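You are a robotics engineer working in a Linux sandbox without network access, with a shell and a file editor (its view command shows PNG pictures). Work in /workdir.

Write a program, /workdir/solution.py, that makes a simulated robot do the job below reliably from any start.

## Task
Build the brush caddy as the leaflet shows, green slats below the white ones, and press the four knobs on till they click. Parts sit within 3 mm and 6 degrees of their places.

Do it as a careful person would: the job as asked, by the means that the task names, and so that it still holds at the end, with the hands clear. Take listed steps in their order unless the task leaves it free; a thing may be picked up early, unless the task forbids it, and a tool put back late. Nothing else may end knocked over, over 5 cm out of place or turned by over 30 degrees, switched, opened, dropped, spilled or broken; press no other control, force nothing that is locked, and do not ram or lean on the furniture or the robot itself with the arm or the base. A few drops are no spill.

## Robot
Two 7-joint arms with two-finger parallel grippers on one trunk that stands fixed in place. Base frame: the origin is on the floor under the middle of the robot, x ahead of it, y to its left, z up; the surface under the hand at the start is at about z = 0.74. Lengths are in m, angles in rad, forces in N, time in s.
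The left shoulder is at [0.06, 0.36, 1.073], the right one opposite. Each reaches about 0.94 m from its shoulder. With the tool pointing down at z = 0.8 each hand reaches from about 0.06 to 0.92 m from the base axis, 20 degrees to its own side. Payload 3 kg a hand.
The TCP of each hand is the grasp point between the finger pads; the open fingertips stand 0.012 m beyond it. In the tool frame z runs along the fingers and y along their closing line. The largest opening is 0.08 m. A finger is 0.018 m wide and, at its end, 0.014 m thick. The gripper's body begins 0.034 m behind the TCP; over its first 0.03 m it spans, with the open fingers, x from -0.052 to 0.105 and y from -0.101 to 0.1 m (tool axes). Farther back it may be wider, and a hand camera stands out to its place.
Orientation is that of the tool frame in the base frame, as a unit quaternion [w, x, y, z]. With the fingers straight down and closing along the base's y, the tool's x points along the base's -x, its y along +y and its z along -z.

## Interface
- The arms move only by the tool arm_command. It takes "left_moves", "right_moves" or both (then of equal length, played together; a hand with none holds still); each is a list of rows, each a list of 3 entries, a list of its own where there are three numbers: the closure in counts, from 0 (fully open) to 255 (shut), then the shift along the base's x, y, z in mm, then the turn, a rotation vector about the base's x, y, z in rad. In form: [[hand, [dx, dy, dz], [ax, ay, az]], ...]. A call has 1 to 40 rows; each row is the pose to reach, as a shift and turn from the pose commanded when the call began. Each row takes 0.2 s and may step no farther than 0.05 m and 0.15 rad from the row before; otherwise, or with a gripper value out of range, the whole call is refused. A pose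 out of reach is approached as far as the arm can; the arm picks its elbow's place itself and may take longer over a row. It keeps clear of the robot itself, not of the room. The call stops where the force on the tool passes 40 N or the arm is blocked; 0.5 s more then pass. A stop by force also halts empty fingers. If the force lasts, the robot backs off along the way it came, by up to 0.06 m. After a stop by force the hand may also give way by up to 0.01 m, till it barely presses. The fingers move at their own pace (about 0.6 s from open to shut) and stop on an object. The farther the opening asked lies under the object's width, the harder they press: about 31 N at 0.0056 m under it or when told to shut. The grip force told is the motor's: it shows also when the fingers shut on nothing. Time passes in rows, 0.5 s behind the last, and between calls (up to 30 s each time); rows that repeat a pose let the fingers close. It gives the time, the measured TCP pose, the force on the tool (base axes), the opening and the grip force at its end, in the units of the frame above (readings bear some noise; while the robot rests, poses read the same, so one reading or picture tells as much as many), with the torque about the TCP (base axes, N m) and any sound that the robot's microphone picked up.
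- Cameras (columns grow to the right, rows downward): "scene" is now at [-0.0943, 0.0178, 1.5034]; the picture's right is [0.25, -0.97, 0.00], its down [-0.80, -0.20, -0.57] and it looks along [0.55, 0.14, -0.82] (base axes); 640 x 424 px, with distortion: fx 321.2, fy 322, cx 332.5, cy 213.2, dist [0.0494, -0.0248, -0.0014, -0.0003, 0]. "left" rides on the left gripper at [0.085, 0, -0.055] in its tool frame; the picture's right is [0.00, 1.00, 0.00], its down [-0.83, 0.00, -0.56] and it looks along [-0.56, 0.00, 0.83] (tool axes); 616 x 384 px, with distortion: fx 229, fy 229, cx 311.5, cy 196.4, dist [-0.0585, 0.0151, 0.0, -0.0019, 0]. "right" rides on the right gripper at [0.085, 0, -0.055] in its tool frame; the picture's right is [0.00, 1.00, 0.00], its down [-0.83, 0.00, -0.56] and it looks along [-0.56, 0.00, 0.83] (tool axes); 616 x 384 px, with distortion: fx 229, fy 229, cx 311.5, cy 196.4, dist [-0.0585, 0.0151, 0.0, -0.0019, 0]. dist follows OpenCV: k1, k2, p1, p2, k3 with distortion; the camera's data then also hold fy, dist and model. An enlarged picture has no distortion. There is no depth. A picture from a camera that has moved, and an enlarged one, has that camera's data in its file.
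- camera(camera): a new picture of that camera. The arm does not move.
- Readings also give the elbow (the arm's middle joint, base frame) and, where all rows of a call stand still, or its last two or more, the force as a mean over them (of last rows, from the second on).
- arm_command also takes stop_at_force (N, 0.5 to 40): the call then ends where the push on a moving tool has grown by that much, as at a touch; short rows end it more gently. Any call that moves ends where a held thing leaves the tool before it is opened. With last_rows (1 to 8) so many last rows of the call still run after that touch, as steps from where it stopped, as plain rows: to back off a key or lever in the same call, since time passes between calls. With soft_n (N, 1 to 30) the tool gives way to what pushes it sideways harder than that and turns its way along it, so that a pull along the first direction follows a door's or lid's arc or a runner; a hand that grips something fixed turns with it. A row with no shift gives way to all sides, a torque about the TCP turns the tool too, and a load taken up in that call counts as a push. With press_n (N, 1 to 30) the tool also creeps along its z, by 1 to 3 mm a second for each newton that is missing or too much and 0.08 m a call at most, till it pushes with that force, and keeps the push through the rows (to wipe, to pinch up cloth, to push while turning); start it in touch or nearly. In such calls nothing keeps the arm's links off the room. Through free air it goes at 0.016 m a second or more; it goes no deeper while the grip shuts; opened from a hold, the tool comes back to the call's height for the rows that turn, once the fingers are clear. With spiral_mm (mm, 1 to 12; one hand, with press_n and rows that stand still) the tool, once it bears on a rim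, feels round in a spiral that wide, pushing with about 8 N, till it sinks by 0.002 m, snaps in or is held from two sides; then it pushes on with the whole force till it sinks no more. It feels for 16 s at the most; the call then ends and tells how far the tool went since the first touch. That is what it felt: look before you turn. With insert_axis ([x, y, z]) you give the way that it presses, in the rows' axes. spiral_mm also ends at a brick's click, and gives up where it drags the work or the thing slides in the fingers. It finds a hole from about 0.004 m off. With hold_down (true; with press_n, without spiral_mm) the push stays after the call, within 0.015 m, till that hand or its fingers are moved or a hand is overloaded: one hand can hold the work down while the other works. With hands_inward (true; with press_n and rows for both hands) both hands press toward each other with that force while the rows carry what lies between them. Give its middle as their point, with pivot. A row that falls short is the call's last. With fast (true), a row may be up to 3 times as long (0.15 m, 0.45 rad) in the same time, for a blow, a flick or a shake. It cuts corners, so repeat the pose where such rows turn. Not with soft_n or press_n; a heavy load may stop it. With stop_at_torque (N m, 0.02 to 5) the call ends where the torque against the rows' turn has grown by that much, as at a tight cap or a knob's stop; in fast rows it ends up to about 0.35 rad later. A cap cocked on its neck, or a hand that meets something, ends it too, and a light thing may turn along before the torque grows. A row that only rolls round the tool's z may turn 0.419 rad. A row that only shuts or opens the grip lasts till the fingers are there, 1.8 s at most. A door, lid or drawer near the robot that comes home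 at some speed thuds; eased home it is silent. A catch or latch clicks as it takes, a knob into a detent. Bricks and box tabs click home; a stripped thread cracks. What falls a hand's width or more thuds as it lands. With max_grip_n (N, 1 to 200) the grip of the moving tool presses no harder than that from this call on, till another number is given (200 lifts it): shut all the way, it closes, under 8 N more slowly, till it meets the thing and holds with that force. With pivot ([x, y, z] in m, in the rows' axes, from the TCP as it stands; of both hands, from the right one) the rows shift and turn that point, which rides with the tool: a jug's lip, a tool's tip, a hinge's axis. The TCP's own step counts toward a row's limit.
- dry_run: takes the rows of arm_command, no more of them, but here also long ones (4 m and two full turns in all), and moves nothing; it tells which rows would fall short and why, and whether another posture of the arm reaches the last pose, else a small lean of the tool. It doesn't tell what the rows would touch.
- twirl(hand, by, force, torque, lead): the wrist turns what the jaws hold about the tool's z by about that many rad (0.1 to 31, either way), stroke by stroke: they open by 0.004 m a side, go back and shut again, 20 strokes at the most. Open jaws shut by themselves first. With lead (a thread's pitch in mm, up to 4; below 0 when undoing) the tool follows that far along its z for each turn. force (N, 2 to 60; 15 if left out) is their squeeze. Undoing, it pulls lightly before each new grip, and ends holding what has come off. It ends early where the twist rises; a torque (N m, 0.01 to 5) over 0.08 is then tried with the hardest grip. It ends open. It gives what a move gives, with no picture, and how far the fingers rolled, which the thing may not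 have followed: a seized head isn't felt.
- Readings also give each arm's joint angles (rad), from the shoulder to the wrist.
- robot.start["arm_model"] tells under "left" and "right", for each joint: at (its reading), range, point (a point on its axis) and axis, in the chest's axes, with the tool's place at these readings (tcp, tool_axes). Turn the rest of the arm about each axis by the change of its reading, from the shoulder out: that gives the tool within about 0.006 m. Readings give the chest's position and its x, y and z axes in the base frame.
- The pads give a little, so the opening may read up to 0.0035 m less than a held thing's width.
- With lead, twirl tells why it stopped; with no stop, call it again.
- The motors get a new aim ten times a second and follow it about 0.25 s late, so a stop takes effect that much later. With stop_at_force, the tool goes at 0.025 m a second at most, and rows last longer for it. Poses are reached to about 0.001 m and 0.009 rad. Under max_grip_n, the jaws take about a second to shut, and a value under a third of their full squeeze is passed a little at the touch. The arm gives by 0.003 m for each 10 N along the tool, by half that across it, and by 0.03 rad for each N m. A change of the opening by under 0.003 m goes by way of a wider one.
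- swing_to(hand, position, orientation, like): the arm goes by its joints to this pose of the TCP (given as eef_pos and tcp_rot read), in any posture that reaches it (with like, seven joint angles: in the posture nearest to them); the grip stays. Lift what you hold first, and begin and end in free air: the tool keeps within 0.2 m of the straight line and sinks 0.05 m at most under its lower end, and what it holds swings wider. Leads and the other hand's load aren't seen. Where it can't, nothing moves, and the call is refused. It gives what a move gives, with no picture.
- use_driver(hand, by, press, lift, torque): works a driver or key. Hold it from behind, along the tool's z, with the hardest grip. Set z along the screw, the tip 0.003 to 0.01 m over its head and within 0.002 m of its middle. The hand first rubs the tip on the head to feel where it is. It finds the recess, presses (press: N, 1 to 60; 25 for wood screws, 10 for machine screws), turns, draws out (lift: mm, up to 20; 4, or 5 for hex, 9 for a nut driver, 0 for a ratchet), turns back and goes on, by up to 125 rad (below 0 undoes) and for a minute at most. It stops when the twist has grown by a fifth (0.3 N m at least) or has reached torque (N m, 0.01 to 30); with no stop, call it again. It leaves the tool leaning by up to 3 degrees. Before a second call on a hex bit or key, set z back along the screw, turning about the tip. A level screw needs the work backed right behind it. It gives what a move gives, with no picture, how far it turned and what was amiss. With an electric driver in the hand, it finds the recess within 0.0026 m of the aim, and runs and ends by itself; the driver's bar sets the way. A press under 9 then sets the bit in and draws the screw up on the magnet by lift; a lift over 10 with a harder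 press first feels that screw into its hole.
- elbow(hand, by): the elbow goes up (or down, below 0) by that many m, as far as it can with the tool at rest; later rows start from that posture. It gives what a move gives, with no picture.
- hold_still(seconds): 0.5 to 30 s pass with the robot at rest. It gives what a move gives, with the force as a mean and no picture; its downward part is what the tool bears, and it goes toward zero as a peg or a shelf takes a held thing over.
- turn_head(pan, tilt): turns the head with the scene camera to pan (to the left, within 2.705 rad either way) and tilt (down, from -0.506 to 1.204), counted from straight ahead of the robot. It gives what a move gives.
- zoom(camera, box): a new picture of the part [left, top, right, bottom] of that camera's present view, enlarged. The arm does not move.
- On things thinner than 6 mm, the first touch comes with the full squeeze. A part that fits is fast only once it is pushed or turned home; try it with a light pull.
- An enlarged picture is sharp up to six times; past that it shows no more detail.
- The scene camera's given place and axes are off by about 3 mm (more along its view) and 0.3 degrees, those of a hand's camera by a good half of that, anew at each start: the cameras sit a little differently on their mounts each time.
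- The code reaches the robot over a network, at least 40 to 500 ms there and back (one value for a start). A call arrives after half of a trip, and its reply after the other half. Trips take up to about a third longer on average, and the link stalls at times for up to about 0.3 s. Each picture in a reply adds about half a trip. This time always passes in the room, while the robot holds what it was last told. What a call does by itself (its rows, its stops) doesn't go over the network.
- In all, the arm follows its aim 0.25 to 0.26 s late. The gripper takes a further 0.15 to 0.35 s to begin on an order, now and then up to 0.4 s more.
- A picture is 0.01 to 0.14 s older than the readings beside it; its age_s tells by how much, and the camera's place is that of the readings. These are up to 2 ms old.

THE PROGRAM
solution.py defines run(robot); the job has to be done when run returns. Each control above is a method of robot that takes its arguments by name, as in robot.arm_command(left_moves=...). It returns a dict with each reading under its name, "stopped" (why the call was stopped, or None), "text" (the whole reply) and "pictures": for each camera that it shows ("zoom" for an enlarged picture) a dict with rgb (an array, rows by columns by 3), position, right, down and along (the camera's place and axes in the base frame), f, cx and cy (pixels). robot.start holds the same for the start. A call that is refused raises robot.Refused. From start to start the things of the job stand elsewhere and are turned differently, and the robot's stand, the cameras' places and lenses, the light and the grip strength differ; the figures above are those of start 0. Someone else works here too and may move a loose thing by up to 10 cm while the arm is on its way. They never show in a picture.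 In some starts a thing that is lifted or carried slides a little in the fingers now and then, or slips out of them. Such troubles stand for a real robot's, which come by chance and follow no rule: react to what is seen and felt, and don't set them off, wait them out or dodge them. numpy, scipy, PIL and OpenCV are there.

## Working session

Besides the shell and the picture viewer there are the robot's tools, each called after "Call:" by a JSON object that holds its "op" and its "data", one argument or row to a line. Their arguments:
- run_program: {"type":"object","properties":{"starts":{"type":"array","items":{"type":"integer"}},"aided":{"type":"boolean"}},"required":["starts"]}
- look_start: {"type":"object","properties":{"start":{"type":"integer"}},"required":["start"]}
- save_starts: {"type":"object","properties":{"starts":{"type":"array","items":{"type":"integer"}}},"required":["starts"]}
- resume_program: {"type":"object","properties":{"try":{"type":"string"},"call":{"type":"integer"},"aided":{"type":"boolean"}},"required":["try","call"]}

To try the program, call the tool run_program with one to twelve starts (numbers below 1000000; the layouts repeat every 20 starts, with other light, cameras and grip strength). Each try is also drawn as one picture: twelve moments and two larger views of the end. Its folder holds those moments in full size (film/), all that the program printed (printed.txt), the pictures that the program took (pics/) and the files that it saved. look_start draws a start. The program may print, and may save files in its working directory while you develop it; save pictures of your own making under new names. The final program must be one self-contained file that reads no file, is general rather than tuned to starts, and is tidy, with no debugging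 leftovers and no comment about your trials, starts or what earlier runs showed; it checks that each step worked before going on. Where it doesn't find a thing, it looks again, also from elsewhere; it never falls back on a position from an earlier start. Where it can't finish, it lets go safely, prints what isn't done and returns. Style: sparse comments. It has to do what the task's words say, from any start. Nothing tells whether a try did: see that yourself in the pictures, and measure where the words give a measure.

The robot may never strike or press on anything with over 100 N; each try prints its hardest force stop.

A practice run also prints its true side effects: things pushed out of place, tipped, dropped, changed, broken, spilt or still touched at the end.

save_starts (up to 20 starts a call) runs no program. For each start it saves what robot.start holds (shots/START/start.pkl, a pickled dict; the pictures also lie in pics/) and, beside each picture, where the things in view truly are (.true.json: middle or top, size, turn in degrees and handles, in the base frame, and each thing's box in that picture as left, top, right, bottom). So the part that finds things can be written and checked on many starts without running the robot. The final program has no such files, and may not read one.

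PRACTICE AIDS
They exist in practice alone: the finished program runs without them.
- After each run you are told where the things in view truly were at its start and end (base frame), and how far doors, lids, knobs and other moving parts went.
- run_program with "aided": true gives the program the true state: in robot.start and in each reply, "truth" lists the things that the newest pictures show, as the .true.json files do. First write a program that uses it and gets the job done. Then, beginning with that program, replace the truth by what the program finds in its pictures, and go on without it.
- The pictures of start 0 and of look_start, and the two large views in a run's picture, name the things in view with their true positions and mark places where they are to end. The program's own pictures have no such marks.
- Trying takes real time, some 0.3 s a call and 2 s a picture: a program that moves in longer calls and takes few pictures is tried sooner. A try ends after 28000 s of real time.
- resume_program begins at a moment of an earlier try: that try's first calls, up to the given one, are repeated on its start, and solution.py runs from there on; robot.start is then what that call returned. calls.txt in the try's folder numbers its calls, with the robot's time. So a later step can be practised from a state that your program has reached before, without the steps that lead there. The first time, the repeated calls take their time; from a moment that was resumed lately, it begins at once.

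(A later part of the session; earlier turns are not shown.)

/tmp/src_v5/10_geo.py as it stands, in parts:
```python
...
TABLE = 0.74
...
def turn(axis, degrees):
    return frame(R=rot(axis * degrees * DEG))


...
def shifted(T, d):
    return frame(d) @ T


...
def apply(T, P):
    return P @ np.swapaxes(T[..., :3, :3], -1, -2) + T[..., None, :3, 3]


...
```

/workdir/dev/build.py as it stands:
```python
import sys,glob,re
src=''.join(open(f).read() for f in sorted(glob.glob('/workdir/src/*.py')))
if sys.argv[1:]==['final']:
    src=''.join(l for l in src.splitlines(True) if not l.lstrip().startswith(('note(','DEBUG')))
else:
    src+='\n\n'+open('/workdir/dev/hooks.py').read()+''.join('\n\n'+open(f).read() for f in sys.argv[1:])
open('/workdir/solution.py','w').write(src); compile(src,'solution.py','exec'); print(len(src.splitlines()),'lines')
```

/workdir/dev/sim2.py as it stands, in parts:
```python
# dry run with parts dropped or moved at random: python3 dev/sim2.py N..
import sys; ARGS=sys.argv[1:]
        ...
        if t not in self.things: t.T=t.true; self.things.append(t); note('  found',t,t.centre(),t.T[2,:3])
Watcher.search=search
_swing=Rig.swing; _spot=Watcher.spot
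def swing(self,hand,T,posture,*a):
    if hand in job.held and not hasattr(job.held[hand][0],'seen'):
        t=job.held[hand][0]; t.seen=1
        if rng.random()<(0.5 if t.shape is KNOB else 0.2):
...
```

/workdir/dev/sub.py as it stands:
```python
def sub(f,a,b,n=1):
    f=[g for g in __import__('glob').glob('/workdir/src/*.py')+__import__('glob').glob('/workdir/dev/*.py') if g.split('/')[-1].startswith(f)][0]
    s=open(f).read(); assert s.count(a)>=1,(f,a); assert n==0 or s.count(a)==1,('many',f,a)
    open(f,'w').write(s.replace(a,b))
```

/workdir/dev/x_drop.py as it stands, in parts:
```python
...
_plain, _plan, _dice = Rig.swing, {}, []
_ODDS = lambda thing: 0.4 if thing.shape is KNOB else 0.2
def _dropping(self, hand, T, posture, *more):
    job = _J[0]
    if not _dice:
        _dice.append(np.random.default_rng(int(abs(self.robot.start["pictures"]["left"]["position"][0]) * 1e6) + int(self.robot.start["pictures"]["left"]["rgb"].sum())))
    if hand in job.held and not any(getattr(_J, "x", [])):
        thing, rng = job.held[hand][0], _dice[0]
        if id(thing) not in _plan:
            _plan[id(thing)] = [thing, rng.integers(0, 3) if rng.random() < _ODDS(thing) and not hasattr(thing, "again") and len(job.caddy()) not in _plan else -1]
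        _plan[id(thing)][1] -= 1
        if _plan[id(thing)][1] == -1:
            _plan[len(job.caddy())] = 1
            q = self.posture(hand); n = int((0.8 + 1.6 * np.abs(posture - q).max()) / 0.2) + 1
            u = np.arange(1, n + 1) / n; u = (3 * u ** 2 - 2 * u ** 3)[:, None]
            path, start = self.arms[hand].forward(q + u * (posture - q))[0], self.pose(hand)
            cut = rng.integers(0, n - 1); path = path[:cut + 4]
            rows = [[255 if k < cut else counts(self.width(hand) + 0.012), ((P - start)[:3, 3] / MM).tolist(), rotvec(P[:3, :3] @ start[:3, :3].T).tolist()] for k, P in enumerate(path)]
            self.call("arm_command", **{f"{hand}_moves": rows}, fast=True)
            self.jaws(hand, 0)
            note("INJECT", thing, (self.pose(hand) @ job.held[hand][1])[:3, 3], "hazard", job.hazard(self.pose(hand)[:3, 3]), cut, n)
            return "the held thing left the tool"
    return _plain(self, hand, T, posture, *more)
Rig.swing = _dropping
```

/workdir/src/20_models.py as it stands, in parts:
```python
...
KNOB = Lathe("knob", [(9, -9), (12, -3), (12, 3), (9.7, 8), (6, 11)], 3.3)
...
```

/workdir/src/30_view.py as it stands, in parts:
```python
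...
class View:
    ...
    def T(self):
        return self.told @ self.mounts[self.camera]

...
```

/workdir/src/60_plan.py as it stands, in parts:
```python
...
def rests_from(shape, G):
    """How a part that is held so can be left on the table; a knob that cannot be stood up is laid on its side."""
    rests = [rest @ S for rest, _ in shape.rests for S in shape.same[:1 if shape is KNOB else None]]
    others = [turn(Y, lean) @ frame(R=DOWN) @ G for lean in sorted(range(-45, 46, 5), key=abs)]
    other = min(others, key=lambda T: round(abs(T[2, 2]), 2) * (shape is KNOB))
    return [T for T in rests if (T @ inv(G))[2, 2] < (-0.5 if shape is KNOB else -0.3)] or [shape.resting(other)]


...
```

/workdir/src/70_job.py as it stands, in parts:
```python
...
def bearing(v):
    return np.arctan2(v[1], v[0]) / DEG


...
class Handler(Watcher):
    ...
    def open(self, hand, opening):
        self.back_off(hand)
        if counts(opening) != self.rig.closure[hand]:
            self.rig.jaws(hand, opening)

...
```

```bash
cd /workdir; cat src/30_view.py; cat src/65_drag.py
```

```text
# ---------------------------------------------------------------- pictures

def lookup(image, uv):
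    """Bilinear samples of an image at pixel positions (..., 2)."""
    flat = np.ascontiguousarray(uv, np.float32).reshape(-1, 2)
    padded = np.pad(flat, ((0, -len(flat) % 1024 or 1024), (0, 0))).reshape(-1, 1024, 2)
    out = cv2.remap(image, padded, None, cv2.INTER_LINEAR, borderMode=cv2.BORDER_REPLICATE)
    return out.reshape((-1,) + image.shape[2:])[:len(flat)].reshape(uv.shape[:-1] + image.shape[2:])


class View:
    """An undistorted picture with its camera, a map for each colour and what of the robot is in the way."""

    def __init__(self, picture, camera, mounts, screen):
        self.camera, self.mounts, self.screen = camera, mounts, screen
        axes = np.column_stack([picture[k] for k in ("right", "down", "along")])
        self.told = frame(picture["position"], Rotation.from_matrix(axes).as_matrix())
        self.f, self.c = picture["f"], np.array([picture["cx"], picture["cy"]])
        self.image = cv2.GaussianBlur(picture["rgb"].astype(np.float32), (0, 0), 0.7)
        self.size = np.array(self.image.shape[1::-1])
        self.colours = self.classify()

    @property
    def T(self):
        return self.told @ self.mounts[self.camera]

    def classify(self):
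        some = self.image[::4, ::4].reshape(-1, 3) + 1
        grey = some[(some.min(1) > 0.72 * some.max(1)) & (some.max(1) > 30) & (some.max(1) < 150)]
        cast = np.median(grey / grey.mean(1, keepdims=True), 0) if len(grey) > 300 else np.ones(3)
        r, g, b = cv2.split((self.image / cast).astype(np.float32))

        def tint(excess, level, low, high):
            strongest = cv2.dilate(excess, np.ones((5, 5), np.uint8))
            return ramp(excess / (level + 15), low, high) * ramp(excess / np.maximum(strongest, 1), 0.25, 0.55)

        green = tint(g - np.maximum(r, b), g, 0.06, 0.14)
        wood = tint(r - b, r, 0.15, 0.25) * ramp((r - g) / (r + 15), 0.02, 0.06)
        light = (r + g + b) / 3
        small = cv2.resize(light, None, fx=0.25, fy=0.25, interpolation=cv2.INTER_AREA)
        span = int(np.clip(0.07 * self.f / max(self.told[2, 3] - TABLE, 0.1) / 4, 7, 60)) | 1
        ground = cv2.morphologyEx(small, cv2.MORPH_OPEN, np.ones((span, span), np.uint8))
        ground = cv2.resize(cv2.blur(ground, (3, 3)), light.shape[::-1])
        tinted = ramp(np.maximum(g - np.maximum(r, b) - 0.06 * g, r - b - 0.16 * r), 0, 12)
        white = (1 - tinted) * ramp(light - ground, 30, 60) * ramp(light, 85, 115) * tint(light - ground, 0, 0, 1)
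        card = cv2.morphologyEx(np.clip(ramp(light, 90, 120) + green + wood, 0, 1), cv2.MORPH_CLOSE, np.ones((5, 5), np.uint8))
        return dict(green=green, wood=wood, white=white, card=card, shade=np.clip(1 - green - wood, 0, 1),
                    bare=np.clip(1 - green - wood - white, 0, 1))

    def project(self, P):
        T = self.T
        Q = (P - T[:3, 3]) @ T[:3, :3]
        depth = np.maximum(Q[..., 2], 1e-3)
        return self.c + self.f * Q[..., :2] / depth[..., None], depth

    def within(self, uv, border=2):
        return ((uv > border) & (uv < self.size - 1 - border)).all(-1)

    def shows(self, P, others):
        keep = self.within(self.project(P)[0])
        keep[keep] = ~Boxes.join([self.screen, others]).hide(P[keep], self.T[:3, 3])
        return keep

    def eye(self, thing):
        return apply(inv(thing.T), self.T[None, :3, 3])[0]

    def edges(self, thing, others):
        P, D, out, outline = thing.shape.edges_from(self.eye(thing))
        R = thing.T[:3, :3].T
        P, D, out = apply(thing.T, P), D @ R, out @ R
        keep = self.shows(P + 0.3 * MM * out, others)
        return P[keep], D[keep], out[keep], outline[keep]

    def faces(self, thing, others):
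        P, N, area = thing.shape.faces_from(self.eye(thing))
        P = apply(thing.T, P)
        if thing.colour == "white":  # its shaded sides are as grey as the table
            area = area * (0.15 + 0.85 * ramp(N @ thing.T[2, :3], 0, 0.7))
        keep = self.shows(P, others)
        return P[keep], area[keep]

    def normals(self, P, D, out):
        uv, depth = self.project(P)
        along = unit(self.project(P + D * MM)[0] - uv)
        normal = along[:, ::-1] * [1, -1]
        normal *= np.sign(((self.project(P + out * MM)[0] - uv) * normal).sum(1, keepdims=True))
        return uv, depth, along, normal

    def match(self, thing, others, reach):
        """For each visible edge point: how far outward the picture's edge lies, and how clear it is."""
        P, D, out, outline = self.edges(thing, others)
        if not len(P):
            return None
        uv, depth, along, normal = self.normals(P, D, out)
        scale = self.f / depth
        spread = np.maximum(reach * scale, 1.0)[:, None]
        n = int(min(2 * spread.max(), 40)) + 4
        steps = np.arange(-n, n + 1.0)
        line = uv[:, None] + steps[:, None] * normal[:, None]
        colour = sum(lookup(self.image, line + k * along[:, None]) for k in (-1.5, 0, 1.5)) / 3
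        own = lookup(self.colours[thing.colour], line)
        slope = np.linalg.norm(colour[:, 4:-2] - colour[:, 2:-4], axis=2)
        level = colour[:, 3:-3].mean(2) + 40
        inner, outer = own[:, :-6], own[:, 6:]
        if thing.colour == "white":
            inner = np.maximum(inner, 0.5 * (colour[:, :-6].mean(2) > colour[:, 6:].mean(2)))
        fitting = np.where(outline[:, None], (0.1 + inner) * (1.3 - outer), 0.1 + 0.5 * np.minimum(inner, outer))
        left, here, right = slope[:, :-2], slope[:, 1:-1], slope[:, 2:]
        clear = (ramp(slope / level, 0.02, 0.5) ** 0.5 * fitting)[:, 1:-1] * ((here >= left) & (here > right))
        steps = steps[4:-4]
        best = (clear * np.exp(-0.5 * (steps / spread) ** 2) * (np.abs(steps) < 2.5 * spread)).argmax(1)
        pick = np.arange(len(P)), best
        bend = np.minimum(left[pick] - 2 * here[pick] + right[pick], -1e-6)
        offset = steps[best] + np.clip(0.5 * (left[pick] - right[pick]) / bend, -0.5, 0.5)
        T = self.T
        pull = np.column_stack([normal, -((uv - self.c) * normal).sum(1) / self.f]) @ T[:3, :3].T
        return dict(P=P, pull=pull, miss=offset / scale, clear=np.minimum(clear[pick], 1) * (best > 0),
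                    pixel=1 / scale, outline=outline)


# ---------------------------------------------------------------- fitting models to pictures

FLAT = (0, 1, 5)
WIDE, TIGHT = (4, 2.5, 1.5, 0.8, 0.5), (1.2, 0.8, 0.5)


def nearest(views, P):
    """The few views that show a point best."""
    showing = [v for v in views if v.within(v.project(P)[0], 10)]
    return sorted(showing, key=lambda v: np.linalg.norm(v.told[:3, 3] - P) / v.f)[:6]


def lever(m, origin, axes):
    """Change of each edge's miss with a shift and turn about the origin, in the given axes."""
    return np.hstack([m["pull"] @ axes, np.cross(m["P"] - origin, m["pull"]) @ axes])


def trust(m, reach):
    noise = 0.25 * MM + 0.4 * m["pixel"]
    width = np.maximum(reach, 1.2 * noise)
    return m["clear"] * np.where(m["outline"], 1, 0.4) / (1 + (m["miss"] / width) ** 2) ** 2 / noise ** 2


def matches(views, group, things, reach):
    for thing in group:
        others = hulls(things, [thing]) if len(group) == 1 else Boxes.join(
            [t.shape.body.at(t.T) if t in group else t.hull() for t in things if t is not thing])
        for view in views:
            m = view.match(thing, others, reach)
            if m:
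                yield view, m


def refine(views, group, things, axes, loose, reaches=WIDE):
    """Moves the group as one body onto the pictures' edges. loose: how far it may be off along each of the axes."""
    origin, total = group[0].centre(), np.zeros(6)
    prior = np.diag(1 / np.maximum(loose, 1e-6) ** 2)
    for reach in np.array(reaches) * MM:
        found = [m for _, m in matches(views, group, things, reach)]
        if not found:
            return
        m = {k: np.concatenate([f[k] for f in found]) for k in found[0]}
        J, miss, step = lever(m, origin, axes), m["miss"], np.zeros(6)
        for share in (1.5, 1, 0.7, 0.5):
            w = trust(dict(m, miss=miss - J @ step), reach * share) / 4
            step = np.linalg.solve(J.T * w @ J + prior, J.T @ (w * miss) - prior @ total)
        total += step
        basis = frame(origin, axes)
        for thing in group:
            thing.T = basis @ nudge(step) @ inv(basis) @ thing.T
        origin = origin + axes @ step[:3]


def hits(m, slack):
    return (np.abs(m["miss"]) < slack + 0.6 * m["pixel"]) * ramp(m["clear"], 0.03, 0.15)


def sightings(views, thing, things, slack=0.5 * MM):
    return np.concatenate([[0], *(hits(m, slack) for _, m in matches(views, [thing], things, slack))])


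def agreement(views, thing, things):
    """Share of the thing's expected edges that is seen."""
    return sightings(views, thing, things).mean()


def best_fit(views, thing, things, axes, loose, tries):
    """Fits from each (pose, reaches, handicap) and keeps the fit that agrees best with the pictures; tells how well."""
    fits = []
    for T, reaches, handicap in tries:
        thing.T = T
        refine(views, [thing], things, axes, loose, reaches)
        share = agreement(views, thing, things)
        fits.append((share - handicap, share, thing.T))
    _, share, thing.T = max(fits, key=lambda fit: fit[0])
    return share


def support(views, group, things, axes, free, slack=0.7 * MM):
    """Share of the expected edges that is seen, in the worst-supported direction, and share of the right colour."""
    found = [m for _, m in matches(views, group, things, slack)]
    if not found:
        return 0.0, 0.0
    m = {k: np.concatenate([f[k] for f in found]) for k in found[0]}
    J = lever(m, group[0].centre(), axes)[:, free]
    J = J / np.where(np.array(free) > 2, group[0].shape.radius, 1)
    w = np.where(m["outline"], 1, 0.3)
    edges = eigh(J.T * (w * hits(m, slack)) @ J, J.T * w @ J + 0.3 * np.eye(len(free)), eigvals_only=True)[0]
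    good = total = 1e-12
    for thing, view in itertools.product(group, views):
        P, area = view.faces(thing, hulls(things, [thing]))
        own, grey = (lookup(view.colours[c], view.project(P)[0]) for c in (thing.colour, "shade"))
        good += area @ np.maximum(own, 0.55 * grey * (thing.colour == "white"))  # in a shadow white looks grey
        total += area.sum()
    return edges, good / (total + 20 * MM ** 2)


def find_grooves(views, post, things):
    """Gives a post's model the quarter turn at which the most of its edges are seen and the fewest missed."""
    start, rated = post.T, []
    for yaw in range(0, 360, 90):
        post.T = start @ turn(Z, yaw)
        rated.append(((2 * sightings(views, post, things) - 1 + 0.03 * (yaw == 0)).sum(), post.T))
    post.T = max(rated, key=lambda r: r[0])[1]


def calibrate(views, floor, things, mounts):
    """Corrects how the cameras sit on their mounts, from views of the caddy's floor."""
    names = sorted({v.camera for v in views})
    loose = np.r_[0.02, 0.02, 1e-4, 1e-5, 1e-5, 0.1, np.tile([0.002, 0.002, 0.005, 0.004, 0.004, 0.004], len(names))]
    prior, total = np.diag(1 / loose ** 2), np.zeros(len(loose))
    for reach in np.array([5, 4, 3, 2, 1.5, 1.2, 1, 0.8, 0.6, 0.5]) * MM:
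        H, b = prior.copy(), -prior @ total
        for view, m in matches(views, [floor], things, reach):
            J = np.zeros((len(m["P"]), len(loose)))
            k = 6 + 6 * names.index(view.camera)
            J[:, :6] = lever(m, floor.T[:3, 3], floor.T[:3, :3])
            J[:, k:k + 6] = -lever(m, view.T[:3, 3], view.T[:3, :3])
            w = trust(m, reach) / 4
            H += J.T * w @ J
            b += J.T @ (w * m["miss"])
        step = np.linalg.solve(H, b)
        total += step
        floor.T = floor.T @ nudge(step[:6])
        for name, d in zip(names, step[6:].reshape(-1, 6)):
            mounts[name] = mounts[name] @ nudge(d)



def cheapest(arms, grips, starts, seatings, things):
    """Of all ways from the given starts (thing, hand, cost by grip) into a slot: (cost, chain, thing, seating) or None."""
    bounds = [(costs.min() + min(e.min() for e in seating.ends.values()), thing, hand, costs, seating)
              for thing, hand, costs in starts for seating in seatings]
    best = None
    for depth in (1, 2):
        for bound, thing, hand, costs, seating in sorted(bounds, key=lambda b: b[0]):
            if bound < (best[0] - 2 if best else NEVER / 2):
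                cost, chain = relay(arms, grips, hand, costs, seating.ends, [t for t in things if t is not thing], depth)
                if cost < (best[0] if best else NEVER / 2):
                    best = cost, chain, thing, seating
        if best:
            return best
    return None


# ---------------------------------------------------------------- sliding a part out of a tight spot

PRESSING = 0.02


def outline_of(P):
    return cv2.convexHull(P[:, :2].astype(np.float32))[:, 0].astype(float)


def inward(outline, P):
    """How far points lie within a convex outline, seen from above."""
    edge, to = unit(np.roll(outline, -1, 0) - outline), P[..., None, :2] - outline
    return (edge[:, 0] * to[..., 1] - edge[:, 1] * to[..., 0]).min(-1)


def level_frame(thing):
    """A level frame on top of a thing, with x along its length."""
    length = thing.T[:3, 2 if thing.shape is POST and abs(thing.T[2, 2]) < 0.7 else 0]
    top = thing.hull().corners()[0, :, 2].max()
    return frame([*thing.centre()[:2], top], rot(Z * np.arctan2(length[1], length[0])))


def touches(shape):
    """Ways to set the fingertips on a part: tool frames in its level frame, with their costs."""
    reach = 0.55 * shape.radius
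    ways = [(turn(Z, yaw), x, lean, cost) for x in (0, -reach, reach) for yaw, cost in
            ((90, 0), (270, 0), (45, 4), (135, 4), (225, 4), (315, 4), (0, 5), (180, 5)) for lean in (0, -15, 15, -27, 27, -35, 35, -43, 43, -53, 53)]
    tools = [shifted(way(basis, 0, tips(lean) - 2, lean, 0, 0)[0], x * X) for basis, x, lean, _ in ways]
    return np.array(tools), np.array([cost + 2 * abs(x) / reach + (lean / 25) ** 2 for _, x, lean, cost in ways])


def strokes(racked):
    steps = np.arange(1, 25)[:, None]
    if racked:
        return nudge(np.array([steps * [s * 2 * MM, 0, 0, 0, 0, 0] for s in (-1, 1)]))
    ways = [(np.cos(a) * 0.01, np.sin(a) * 0.01, 0, 0, 0, spin * DEG) for a in np.arange(16) * np.pi / 8 for spin in (0, -4, 4)]
    return nudge(np.array([steps * w for w in ways + [(0, 0, 0, 0, 0, s * 4 * DEG) for s in (-1, 1)]]))


class Slide:
    """Searches for a few straight strokes, with the fingertips on top of a part, after which it can be taken."""

    def __init__(self, arms, doubt, thing, things, outline, coming=()):
        self.arms, self.doubt, self.thing, self.outline = arms, doubt, thing, outline
        self.start, flat = level_frame(thing), laid_down(thing)
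        self.part = inv(self.start) @ thing.T
        self.rack = rack_of(thing, things)
        self.room = obstacles(things, [thing])
        self.later = obstacles([*things, *coming], [thing])
        self.walls = obstacles(things, [thing, self.rack])
        floor = next(t for t in things if t.shape is FLOOR)
        deck, pegs = outline_of(floor.hull().corners()[0]), Boxes(floor.hull().frames[1:], FLOOR.hull.half[1:])
        if inward(deck, thing.centre()) > 0 and thing.hull().lowest() > TABLE + 9 * MM:
            self.outline, self.walls = deck, Boxes.join([obstacles(things, [thing, floor]), pegs])
        self.least = min(4 * MM, thing.hull().gap(self.walls) - 0.5 * MM)
        self.touches, self.effort = touches(thing.shape)
        self.strokes = strokes(self.rack)
        grips = GRIPS[thing.shape]
        usable = np.flatnonzero(access(grips, flat, Boxes.spans(), SPARE) < NEVER / 2)
        if self.rack:
            usable = usable[np.abs(grips.T[usable, 0, 3]) > 0.6 * thing.shape.radius]
        else:
            usable = usable[np.linspace(0, len(usable) - 1, 40).astype(int)]
        self.final = inv(self.start) @ (thing.T if self.rack or self.outline is deck else flat)
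        self.grips, self.opening = self.final @ grips.T[usable], np.median(grips.width[usable]) + 2 * SPARE

    def handy(self, L):
        """Up to a dozen ways (hand, touch, cost) to bear on the part there."""
        column = shifted(L @ self.touches, np.array([0, 0.03, 0.08])[:, None, None] * Z)
        cost = self.effort + tight(clearance(column, PRESSING, self.room).min(0), 2 * MM, 8 * MM)
        costs = {h: c + 2 * self.doubt(h, L @ self.touches) for h, c in reached(self.arms, cost, L @ self.touches, self.room, 0.1).items()}
        best = np.minimum(*costs.values())
        order = [k for k in np.argsort(best) if best[k] < NEVER / 2]
        return [(min(HANDS, key=lambda h: costs[h][k]), k, best[k]) for k in order[:6] + order[6::len(order) // 6 + 1]]

    def onward(self, cost, L, legs):
        """Where one more stroke can bring the part."""
        ways, path = self.handy(L), L @ self.strokes
        if not ways:
            return
        free = self.thing.shape.hull.at(path @ self.part).gap(self.walls, 0.005) > self.least
        free &= inward(self.outline, path[..., :3, 3]) > min(0.01, inward(self.outline, L[:3, 3]))
        if self.rack:
            free &= np.abs(apply(inv(self.rack.T), path[..., :3, 3])[..., 1]) < 0.0235
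        free = np.logical_and.accumulate(free, 1)
        roomy = np.zeros(free.shape + (len(ways),), bool)
        roomy[free] = clearance(path[free][:, None] @ self.touches[[k for _, k, _ in ways]], PRESSING, self.room) > 2 * MM
        effort = np.where(np.logical_and.accumulate(roomy, 1), [c for _, _, c in ways], NEVER)
        for i, j in np.argwhere(effort.min(2) < NEVER):
            hand, k, more = ways[effort[i, j].argmin()]
            far, angle = apart(L, path[i, j])
            last = j + 1 == free.shape[1] or effort[i, j + 1].min() >= NEVER
            yield cost + 4 + more / 2 + far / 0.025 + angle * 3, path[i, j], legs + [(hand, self.touches[k], path[i, j])], last or j % 6 == 5

    def takeable(self, nodes):
        """Those of the places where some grip has room, the best first."""
        places = np.array([L for _, L, _, _ in nodes])
        gaps = clearance(shifted(places[:, None] @ self.grips, np.array([0, 0.04])[:, None, None, None] * Z), self.opening, self.later).min(0)
        cost = [n[0] for n in nodes] + tight(gaps.max(1), 2 * MM, 10 * MM) * 2 + 6 * ramp((gaps > 6 * MM).sum(1), 6, 0)
        return [(cost[k], *nodes[k][1:3]) for k in np.argsort(cost) if cost[k] < NEVER / 2]

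    def search(self, works):
        """The cost and the strokes (hand, touch, level frame reached) to a pose that works, or None."""
        def cell(L, size):
            return tuple(np.r_[L[:2, 3] / size, L[:2, 0] * 0.05 / size].round())

        fringe, tried, spread = [(0, self.start, [])], set(), set()
        for _ in range(1 if self.rack else 3):
            nodes = sorted((n for node in fringe for n in self.onward(*node)), key=lambda n: n[0])
            fresh = [n for n in nodes if (key := cell(n[1], 0.002 if self.rack else 0.012)) not in tried and not tried.add(key)]
            for k in range(0, len(fresh), 400):
                for cost, L, legs in self.takeable(fresh[k:k + 400])[:24:3]:
                    reach = [strain(self.arms[hand], shifted(goal @ touch, np.outer((0, 0.1), Z)), self.room) for hand, touch, goal in legs]
                    if np.max(reach) < NEVER / 2 and works(L @ self.final):
                        return cost, legs
            fringe = [n[:3] for n in nodes if n[3] and (key := cell(n[1], 0.03)) not in spread and not spread.add(key)][:50]
        return None
```

```bash
cd /workdir; export OMP_NUM_THREADS=1; python3 - <<'E'
exec(open('/workdir/dev/sub.py').read())
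sub('60','sorted(range(-45, 46, 5), key=abs)','sorted(range(-20, 46, 5), key=abs)')
s=open('dev/sim2.py').read()
s=s.replace("Watcher.search=search\n","""Watcher.search=search
def orient(views,knob,things):
    a=knob.T[:3,2]; tilt=np.degrees(np.arccos(np.clip(a[2],-1,1))); tilt=min([0,90,115,141,180],key=lambda t:abs(t-tilt)) if abs(tilt-27)>1 else 27
    R=turn(Z,bearing(a))@turn(Y,tilt); knob.T=shifted(R,[*knob.T[:2,3],TABLE-apply(R,KNOB.rings)[:,2].min()])
""")
open('dev/sim2.py','w').write(s)
s=open('dev/x_drop.py').read()
s=s.replace("def _dropping(self, hand, T, posture, *more):","def _dropping(self, hand, T, begin, posture, *more):").replace("return _plain(self, hand, T, posture, *more)","return _plain(self, hand, T, begin, posture, *more)")
open('dev/x_drop.py','w').write(s)
E
(python3 dev/sim2.py 202 209 220 222 224 > /tmp/a.txt 2>&1 &) ; python3 dev/sim2.py 211 221 223 225 226 > /tmp/b.txt 2>&1; sleep 20; cat /tmp/a.txt /tmp/b.txt | cut -c1-200
```

```text
202 DONE t=1860 cpu=61 inject 8 trouble 8 meet 9 drag 0 down 2 shove 0 oor 0
209 DONE t=1622 cpu=64 inject 6 trouble 6 meet 8 drag 1 down 2 shove 0 oor 0
220 DONE t=2090 cpu=95 inject 10 trouble 10 meet 12 drag 5 down 0 shove 0 oor 0
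222 DONE t=1591 cpu=47 inject 5 trouble 5 meet 7 drag 0 down 1 shove 0 oor 0
224 DONE t=1663 cpu=78 inject 9 trouble 9 meet 10 drag 0 down 0 shove 0 oor 0
211 DONE t=1832 cpu=69 inject 7 trouble 7 meet 10 drag 3 down 2 shove 0 oor 0
221 DONE t=1795 cpu=74 inject 9 trouble 9 meet 9 drag 0 down 0 shove 0 oor 0
223 DONE t=1859 cpu=114 inject 9 trouble 9 meet 11 drag 1 down 0 shove 0 oor 0
225 DONE t=1824 cpu=74 inject 8 trouble 8 meet 11 drag 4 down 0 shove 0 oor 0
226 DONE t=1759 cpu=56 inject 7 trouble 7 meet 9 drag 0 down 1 shove 0 oor 0
```

```bash
cd /workdir; rm -rf /tmp/src_v6; cp -r src /tmp/src_v6; python3 dev/build.py dev/x_drop.py; python3 -c "
import importlib.util,sys
s=importlib.util.spec_from_file_location('s','/workdir/solution.py'); m=importlib.util.module_from_spec(s); s.loader.exec_module(m); print('ok')"
```

```text
2455 lines
ok
```

Call:
{"op": "run_program", "data": {
  "starts": [121,122,123,124,125,126,127,128]
}}

```text
start 121: the program ran to its end; ended at 1687 s after 972 calls; force stops 0; side effects: none; picture: runs/022_start121/film.png
truly, at the start (base frame, m): caddy floor middle [0.625, 0.077, 0.799], turned -88.0 degrees; grooved post middle [0.741, -0.036, 0.782], turned -144.0 degrees; grooved post middle [0.405, -0.376, 0.782], turned 61.0 degrees; grooved post middle [0.786, 0.06, 0.782], turned -138.0 degrees; grooved post middle [0.445, -0.231, 0.782], turned 168.0 degrees; long slat middle [0.491, 0.3, 0.765], turned -90.0 degrees; long slat middle [0.583, 0.3, 0.765], turned -90.0 degrees; long slat middle [0.796, 0.293, 0.746], turned -101.0 degrees; long slat middle [0.418, 0.309, 0.746], turned -125.0 degrees; short slat middle [0.626, -0.321, 0.746], turned -85.0 degrees; short slat middle [0.746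, -0.192, 0.746], turned -161.0 degrees; short slat middle [0.417, -0.119, 0.746], turned -166.0 degrees; short slat middle [0.507, -0.239, 0.761], turned 91.0 degrees; handle board middle [0.7, 0.32, 0.821], turned -87.0 degrees; top rail middle [0.397, 0.129, 0.746], turned -1.0 degrees; top rail middle [0.443, -0.021, 0.746], turned 128.0 degrees
truly, at the end (base frame, m): caddy floor middle [0.625, 0.076, 0.799], turned -89.0 degrees; grooved post middle [0.685, -0.015, 0.794], turned 91.0 degrees; grooved post middle [0.565, 0.166, 0.794], turned -89.0 degrees; grooved post middle [0.681, 0.169, 0.794], turned -178.0 degrees; grooved post middle [0.569, -0.018, 0.794], turned 0.0 degrees; long slat middle [0.683, 0.077, 0.773], turned -89.0 degrees; long slat middle [0.567, 0.075, 0.773], turned -89.0 degrees; long slat middle [0.684, 0.077, 0.815], turned -89.0 degrees; long slat middle [0.568, 0.075, 0.815], turned -89.0 degrees; short slat middle [0.624, 0.168, 0.773], turned -179.0 degrees; short slat middle [0.627, -0.016, 0.773], turned 1.0 degrees; short slat middle [0.628, -0.017, 0.815], turned 2.0 degrees; short slat middle [0.623, 0.167, 0.815], turned -179.0 degrees; handle board middle [0.625, 0.075, 0.818], turned 91.0 degrees; top rail middle [0.623, 0.168, 0.843], turned 91.0 degrees; top rail middle [0.628, -0.016, 0.843], turned -89.0 degrees

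start 122: the program ran to its end; ended at 2064 s after 1197 calls; force stops 0; side effects: none; picture: runs/022_start122/film.png
truly, at the start (base frame, m): caddy floor middle [0.622, 0.046, 0.799], turned 87.0 degrees; grooved post middle [0.404, -0.406, 0.782], turned 109.0 degrees; grooved post middle [0.466, -0.162, 0.782], turned -15.0 degrees; grooved post middle [0.793, 0.063, 0.782], turned -95.0 degrees; grooved post middle [0.517, -0.409, 0.782], turned 119.0 degrees; long slat middle [0.788, 0.208, 0.746], turned 92.0 degrees; long slat middle [0.546, 0.279, 0.765], turned -85.0 degrees; long slat middle [0.591, 0.283, 0.765], turned -85.0 degrees; long slat middle [0.429, 0.418, 0.746], turned 35.0 degrees; short slat middle [0.436, -0.291, 0.746], turned 118.0 degrees; short slat middle [0.757, -0.087, 0.746], turned -68.0 degrees; short slat middle [0.645, -0.36, 0.746], turned 120.0 degrees; short slat middle [0.573, -0.184, 0.765], turned -108.0 degrees; handle board middle [0.699, 0.333, 0.821], turned -88.0 degrees; top rail middle [0.411, 0.14, 0.746], turned 12.0 degrees; top rail middle [0.385, -0.065, 0.746], turned 0.0 degrees
truly, at the end (base frame, m): caddy floor middle [0.625, 0.049, 0.799], turned 87.0 degrees; grooved post middle [0.572, 0.144, 0.794], turned -92.0 degrees; grooved post middle [0.679, -0.046, 0.794], turned 87.0 degrees; grooved post middle [0.688, 0.138, 0.794], turned 177.0 degrees; grooved post middle [0.563, -0.041, 0.794], turned -4.0 degrees; long slat middle [0.567, 0.051, 0.773], turned -93.0 degrees; long slat middle [0.683, 0.046, 0.773], turned -93.0 degrees; long slat middle [0.568, 0.052, 0.815], turned 87.0 degrees; long slat middle [0.683, 0.046, 0.815], turned -93.0 degrees; short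 slat middle [0.621, -0.043, 0.773], turned 177.0 degrees; short slat middle [0.63, 0.141, 0.773], turned 177.0 degrees; short slat middle [0.629, 0.141, 0.815], turned -3.0 degrees; short slat middle [0.621, -0.043, 0.815], turned -3.0 degrees; handle board middle [0.625, 0.049, 0.818], turned 87.0 degrees; top rail middle [0.629, 0.141, 0.843], turned 88.0 degrees; top rail middle [0.621, -0.043, 0.843], turned -93.0 degrees

start 123: the program ran to its end; ended at 520 s after 281 calls; force stops 0; side effects: cd long1 is still touched; picture: runs/022_start123/film.png
truly, at the start (base frame, m): caddy floor middle [0.462, 0.116, 0.799], turned -88.0 degrees; grooved post middle [0.587, 0.022, 0.782], turned -65.0 degrees; grooved post middle [0.544, -0.236, 0.782], turned -162.0 degrees; grooved post middle [0.295, -0.29, 0.782], turned -93.0 degrees; grooved post middle [0.471, -0.222, 0.782], turned 117.0 degrees; long slat middle [0.385, 0.39, 0.765], turned -87.0 degrees; long slat middle [0.477, 0.395, 0.765], turned -87.0 degrees; long slat middle [0.657, 0.167, 0.746], turned 127.0 degrees; long slat middle [0.431, 0.392, 0.765], turned -87.0 degrees; short slat middle [0.397, -0.216, 0.746], turned 107.0 degrees; short slat middle [0.325, -0.062, 0.746], turned 92.0 degrees; short slat middle [0.66, 0.002, 0.746], turned 104.0 degrees; short slat middle [0.658, -0.137, 0.746], turned -105.0 degrees; handle board middle [0.612, 0.359, 0.821], turned -118.0 degrees; top rail middle [0.327, 0.356, 0.746], turned 5.0 degrees; top rail middle [0.322, 0.157, 0.746], turned 180.0 degrees
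truly, at the end (base frame, m): caddy floor middle [0.286, -0.618, 1.101], turned -180.0 degrees; grooved post middle [0.195, -0.676, 1.092], turned 0.0 degrees; grooved post middle [0.379, -0.675, 1.096], turned 90.0 degrees; grooved post middle [0.379, -0.559, 1.102], turned -180.0 degrees; grooved post middle [0.194, -0.56, 1.099], turned -90.0 degrees; long slat middle [0.385, 0.39, 0.765], turned -87.0 degrees; long slat middle [0.286, -0.56, 1.105], turned 0.0 degrees; long slat middle [0.664, 0.17, 0.746], turned 126.0 degrees; long slat middle [0.43, 0.392, 0.765], turned -87.0 degrees; short slat middle [0.397, -0.216, 0.746], turned 107.0 degrees; short slat middle [0.325, -0.062, 0.746], turned 92.0 degrees; short slat middle [0.686, -0.028, 0.746], turned 104.0 degrees; short slat middle [0.658, -0.137, 0.746], turned -105.0 degrees; handle board middle [0.612, 0.359, 0.821], turned -118.0 degrees; top rail middle [0.327, 0.356, 0.746], turned 5.0 degrees; top rail middle [0.322, 0.157, 0.746], turned 180.0 degrees
Stopped because the right hand did not get through. Not fitted: 2 x green long slat, 2 x green short slat, 2 x white long slat, 2 x white short slat, 1 x handle board, 2 x top rail, 4 x knob

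start 124: the program ran to its end; ended at 2634 s after 1334 calls; force stops 0; side effects: none; picture: runs/022_start124/film.png
truly, at the start (base frame, m): caddy floor middle [0.492, -0.029, 0.799], turned -120.0 degrees; grooved post middle [0.531, -0.234, 0.782], turned -15.0 degrees; grooved post middle [0.263, -0.335, 0.782], turned -86.0 degrees; grooved post middle [0.646, -0.368, 0.782], turned -115.0 degrees; grooved post middle [0.419, -0.465, 0.782], turned 124.0 degrees; long slat middle [0.357, 0.251, 0.765], turned -99.0 degrees; long slat middle [0.448, 0.237, 0.765], turned -99.0 degrees; long slat middle [0.222, 0.099, 0.746], turned 88.0 degrees; long slat middle [0.28, 0.248, 0.746], turned -80.0 degrees; short slat middle [0.467, -0.371, 0.746], turned -132.0 degrees; short slat middle [0.632, -0.452, 0.746], turned 164.0 degrees; short slat middle [0.604, -0.27, 0.746], turned 137.0 degrees; short slat middle [0.246, -0.07, 0.746], turned -92.0 degrees; handle board middle [0.567, 0.216, 0.821], turned -95.0 degrees; top rail middle [0.336, -0.067, 0.746], turned -179.0 degrees; top rail middle [0.284, -0.126, 0.746], turned -3.0 degrees
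truly, at the end (base frame, m): caddy floor middle [0.494, -0.031, 0.799], turned -119.0 degrees; grooved post middle [0.589, 0.021, 0.794], turned 150.0 degrees; grooved post middle [0.398, -0.082, 0.794], turned -30.0 degrees; grooved post middle [0.488, 0.078, 0.794], turned -119.0 degrees; grooved post middle [0.498, -0.14, 0.794], turned 60.0 degrees; long slat middle [0.544, -0.058, 0.773], turned 60.0 degrees; long slat middle [0.444, -0.002, 0.773], turned -119.0 degrees; long slat middle [0.544, -0.059, 0.815], turned 61.0 degrees; long slat middle [0.444, -0.003, 0.815], turned 60.0 degrees; short slat middle [0.448, -0.111, 0.773], turned -30.0 degrees; short slat middle [0.539, 0.049, 0.773], turned -29.0 degrees; short slat middle [0.447, -0.111, 0.815], turned 150.0 degrees; short slat middle [0.539, 0.05, 0.815], turned -29.0 degrees; handle board middle [0.494, -0.03, 0.818], turned -119.0 degrees; top rail middle [0.539, 0.049, 0.843], turned -120.0 degrees; top rail middle [0.448, -0.112, 0.843], turned 60.0 degrees

start 125: the program ran to its end; ended at 2960 s after 1378 calls; force stops 0; side effects: cd knob1 on the floor; picture: runs/022_start125/film.png
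truly, at the start (base frame, m): caddy floor middle [0.444, 0.115, 0.799], turned -93.0 degrees; grooved post middle [0.556, 0.035, 0.782], turned -101.0 degrees; grooved post middle [0.474, -0.346, 0.782], turned 111.0 degrees; grooved post middle [0.533, -0.212, 0.782], turned 160.0 degrees; grooved post middle [0.33, -0.198, 0.782], turned 172.0 degrees; long slat middle [0.292, 0.319, 0.746], turned 83.0 degrees; long slat middle [0.438, 0.36, 0.765], turned -87.0 degrees; long slat middle [0.484, 0.363, 0.765], turned -87.0 degrees; long slat middle [0.221, 0.276, 0.746], turned -89.0 degrees; short slat middle [0.379, -0.124, 0.765], turned -88.0 degrees; short slat middle [0.466, -0.042, 0.746], turned -7.0 degrees; short slat middle [0.598, 0.18, 0.746], turned 109.0 degrees; short slat middle [0.608, -0.052, 0.746], turned -125.0 degrees; handle board middle [0.559, 0.349, 0.821], turned -99.0 degrees; top rail middle [0.332, 0.111, 0.746], turned 2.0 degrees; top rail middle [0.305, -0.057, 0.746], turned -9.0 degrees
truly, at the end (base frame, m): caddy floor middle [0.447, 0.113, 0.799], turned -95.0 degrees; grooved post middle [0.496, 0.017, 0.794], turned 85.0 degrees; grooved post middle [0.38, 0.027, 0.794], turned -6.0 degrees; grooved post middle [0.513, 0.199, 0.794], turned 175.0 degrees; grooved post middle [0.397, 0.21, 0.794], turned -95.0 degrees; long slat middle [0.389, 0.118, 0.773], turned -95.0 degrees; long slat middle [0.505, 0.108, 0.773], turned 85.0 degrees; long slat middle [0.504, 0.108, 0.815], turned -95.0 degrees; long slat middle [0.39, 0.119, 0.815], turned 85.0 degrees; short slat middle [0.439, 0.022, 0.773], turned 175.0 degrees; short slat middle [0.455, 0.205, 0.773], turned 175.0 degrees; short slat middle [0.455, 0.205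, 0.815], turned -5.0 degrees; short slat middle [0.439, 0.022, 0.815], turned 175.0 degrees; handle board middle [0.447, 0.113, 0.818], turned 85.0 degrees; top rail middle [0.455, 0.205, 0.843], turned -95.0 degrees; top rail middle [0.438, 0.022, 0.843], turned 85.0 degrees
Stopped because there is no way to take a knob. Not fitted: 1 x knob

start 126: the program ran to its end; ended at 1860 s after 1036 calls; force stops 0; side effects: none; picture: runs/022_start126/film.png
truly, at the start (base frame, m): caddy floor middle [0.581, 0.025, 0.799], turned 68.0 degrees; grooved post middle [0.29, -0.228, 0.782], turned 6.0 degrees; grooved post middle [0.619, -0.293, 0.782], turned -135.0 degrees; grooved post middle [0.447, -0.269, 0.782], turned 69.0 degrees; grooved post middle [0.278, -0.143, 0.782], turned 179.0 degrees; long slat middle [0.327, 0.386, 0.761], turned -57.0 degrees; long slat middle [0.694, 0.305, 0.746], turned 77.0 degrees; long slat middle [0.535, 0.337, 0.765], turned -87.0 degrees; long slat middle [0.444, 0.333, 0.765], turned -87.0 degrees; short slat middle [0.411, -0.154, 0.765], turned -91.0 degrees; short slat middle [0.539, -0.278, 0.746], turned -82.0 degrees; short slat middle [0.515, -0.423, 0.746], turned -166.0 degrees; short slat middle [0.333, -0.449, 0.746], turned -145.0 degrees; handle board middle [0.594, 0.334, 0.821], turned -91.0 degrees; top rail middle [0.461, 0.213, 0.746], turned -93.0 degrees; top rail middle [0.404, 0.063, 0.746], turned -155.0 degrees
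truly, at the end (base frame, m): caddy floor middle [0.585, 0.026, 0.799], turned 71.0 degrees; grooved post middle [0.5, -0.042, 0.794], turned -19.0 degrees; grooved post middle [0.56, 0.132, 0.794], turned -109.0 degrees; grooved post middle [0.609, -0.08, 0.794], turned 72.0 degrees; grooved post middle [0.67, 0.094, 0.794], turned 161.0 degrees; long slat middle [0.53, 0.045, 0.773], turned -109.0 degrees; long slat middle [0.64, 0.007, 0.773], turned -109.0 degrees; long slat middle [0.53, 0.045, 0.815], turned 71.0 degrees; long slat middle [0.64, 0.008, 0.815], turned 71.0 degrees; short slat middle [0.554, -0.061, 0.773], turned -19.0 degrees; short slat middle [0.615, 0.112, 0.773], turned -19.0 degrees; short slat middle [0.554, -0.061, 0.815], turned 161.0 degrees; short slat middle [0.615, 0.112, 0.815], turned 161.0 degrees; handle board middle [0.585, 0.025, 0.818], turned 71.0 degrees; top rail middle [0.615, 0.113, 0.843], turned -109.0 degrees; top rail middle [0.555, -0.061, 0.843], turned 71.0 degrees
Stopped because the knob lies in the caddy out of reach. Not fitted: 1 x knob

start 127: the program ran to its end; ended at 1575 s after 876 calls; force stops 0; side effects: none; picture: runs/022_start127/film.png
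truly, at the start (base frame, m): caddy floor middle [0.552, 0.156, 0.799], turned -9.0 degrees; grooved post middle [0.615, 0.028, 0.782], turned 176.0 degrees; grooved post middle [0.369, -0.286, 0.782], turned -36.0 degrees; grooved post middle [0.51, -0.269, 0.782], turned 108.0 degrees; grooved post middle [0.548, -0.332, 0.782], turned 63.0 degrees; long slat middle [0.361, 0.241, 0.746], turned 89.0 degrees; long slat middle [0.477, 0.386, 0.765], turned -104.0 degrees; long slat middle [0.522, 0.375, 0.765], turned -104.0 degrees; long slat middle [0.433, 0.397, 0.765], turned -104.0 degrees; short slat middle [0.622, -0.064, 0.746], turned 125.0 degrees; short slat middle [0.515, -0.001, 0.746], turned -127.0 degrees; short slat middle [0.631, -0.223, 0.746], turned -104.0 degrees; short slat middle [0.734, -0.305, 0.746], turned 100.0 degrees; handle board middle [0.601, 0.387, 0.821], turned -99.0 degrees; top rail middle [0.283, 0.276, 0.746], turned 12.0 degrees; top rail middle [0.323, 0.041, 0.746], turned -11.0 degrees
truly, at the end (base frame, m): caddy floor middle [0.553, 0.154, 0.799], turned -8.0 degrees; grooved post middle [0.636, 0.085, 0.794], turned 81.0 degrees; grooved post middle [0.469, 0.224, 0.794], turned -96.0 degrees; grooved post middle [0.652, 0.199, 0.794], turned 172.0 degrees; grooved post middle [0.454, 0.109, 0.794], turned -9.0 degrees; long slat middle [0.561, 0.212, 0.773], turned 172.0 degrees; long slat middle [0.545, 0.098, 0.773], turned 173.0 degrees; long slat middle [0.545, 0.097, 0.815], turned 173.0 degrees; long slat middle [0.56, 0.212, 0.815], turned 173.0 degrees; short slat middle [0.644, 0.142, 0.773], turned 82.0 degrees; short slat middle [0.462, 0.166, 0.773], turned 82.0 degrees; short slat middle [0.462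, 0.166, 0.815], turned -98.0 degrees; short slat middle [0.645, 0.142, 0.815], turned -98.0 degrees; handle board middle [0.553, 0.154, 0.818], turned 173.0 degrees; top rail middle [0.644, 0.142, 0.843], turned -8.0 degrees; top rail middle [0.461, 0.167, 0.843], turned -8.0 degrees

start 128: the program ran to its end; ended at 1445 s after 780 calls; force stops 0; side effects: none; picture: runs/022_start128/film.png
truly, at the start (base frame, m): caddy floor middle [0.476, 0.102, 0.799], turned -84.0 degrees; grooved post middle [0.565, -0.299, 0.782], turned -126.0 degrees; grooved post middle [0.491, -0.401, 0.782], turned 64.0 degrees; grooved post middle [0.732, -0.131, 0.782], turned 69.0 degrees; grooved post middle [0.258, -0.268, 0.782], turned -1.0 degrees; long slat middle [0.286, 0.308, 0.746], turned 168.0 degrees; long slat middle [0.435, 0.357, 0.765], turned -92.0 degrees; long slat middle [0.481, 0.355, 0.765], turned -92.0 degrees; long slat middle [0.389, 0.358, 0.765], turned -92.0 degrees; short slat middle [0.457, -0.225, 0.746], turned 81.0 degrees; short slat middle [0.612, -0.127, 0.746], turned 166.0 degrees; short slat middle [0.267, -0.115, 0.746], turned 18.0 degrees; short slat middle [0.411, -0.382, 0.746], turned 81.0 degrees; handle board middle [0.554, 0.336, 0.821], turned -91.0 degrees; top rail middle [0.32, 0.172, 0.746], turned -153.0 degrees; top rail middle [0.275, 0.008, 0.746], turned 0.0 degrees
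truly, at the end (base frame, m): caddy floor middle [0.479, 0.099, 0.799], turned -85.0 degrees; grooved post middle [0.413, 0.185, 0.794], turned -85.0 degrees; grooved post middle [0.431, 0.002, 0.794], turned 5.0 degrees; grooved post middle [0.546, 0.013, 0.794], turned 95.0 degrees; grooved post middle [0.529, 0.196, 0.794], turned -174.0 degrees; long slat middle [0.537, 0.104, 0.773], turned -85.0 degrees; long slat middle [0.422, 0.094, 0.773], turned 95.0 degrees; long slat middle [0.538, 0.105, 0.815], turned -84.0 degrees; long slat middle [0.422, 0.094, 0.815], turned 95.0 degrees; short slat middle [0.489, 0.007, 0.773], turned -175.0 degrees; short slat middle [0.471, 0.19, 0.773], turned 6.0 degrees; short slat middle [0.488, 0.007, 0.815], turned -175.0 degrees; handle board middle [0.479, 0.099, 0.818], turned 95.0 degrees; top rail middle [0.488, 0.008, 0.843], turned 95.0 degrees; top rail middle [0.471, 0.191, 0.843], turned 95.0 degrees; ball knob middle [0.546, 0.013, 0.859], turned -14.0 degrees
```

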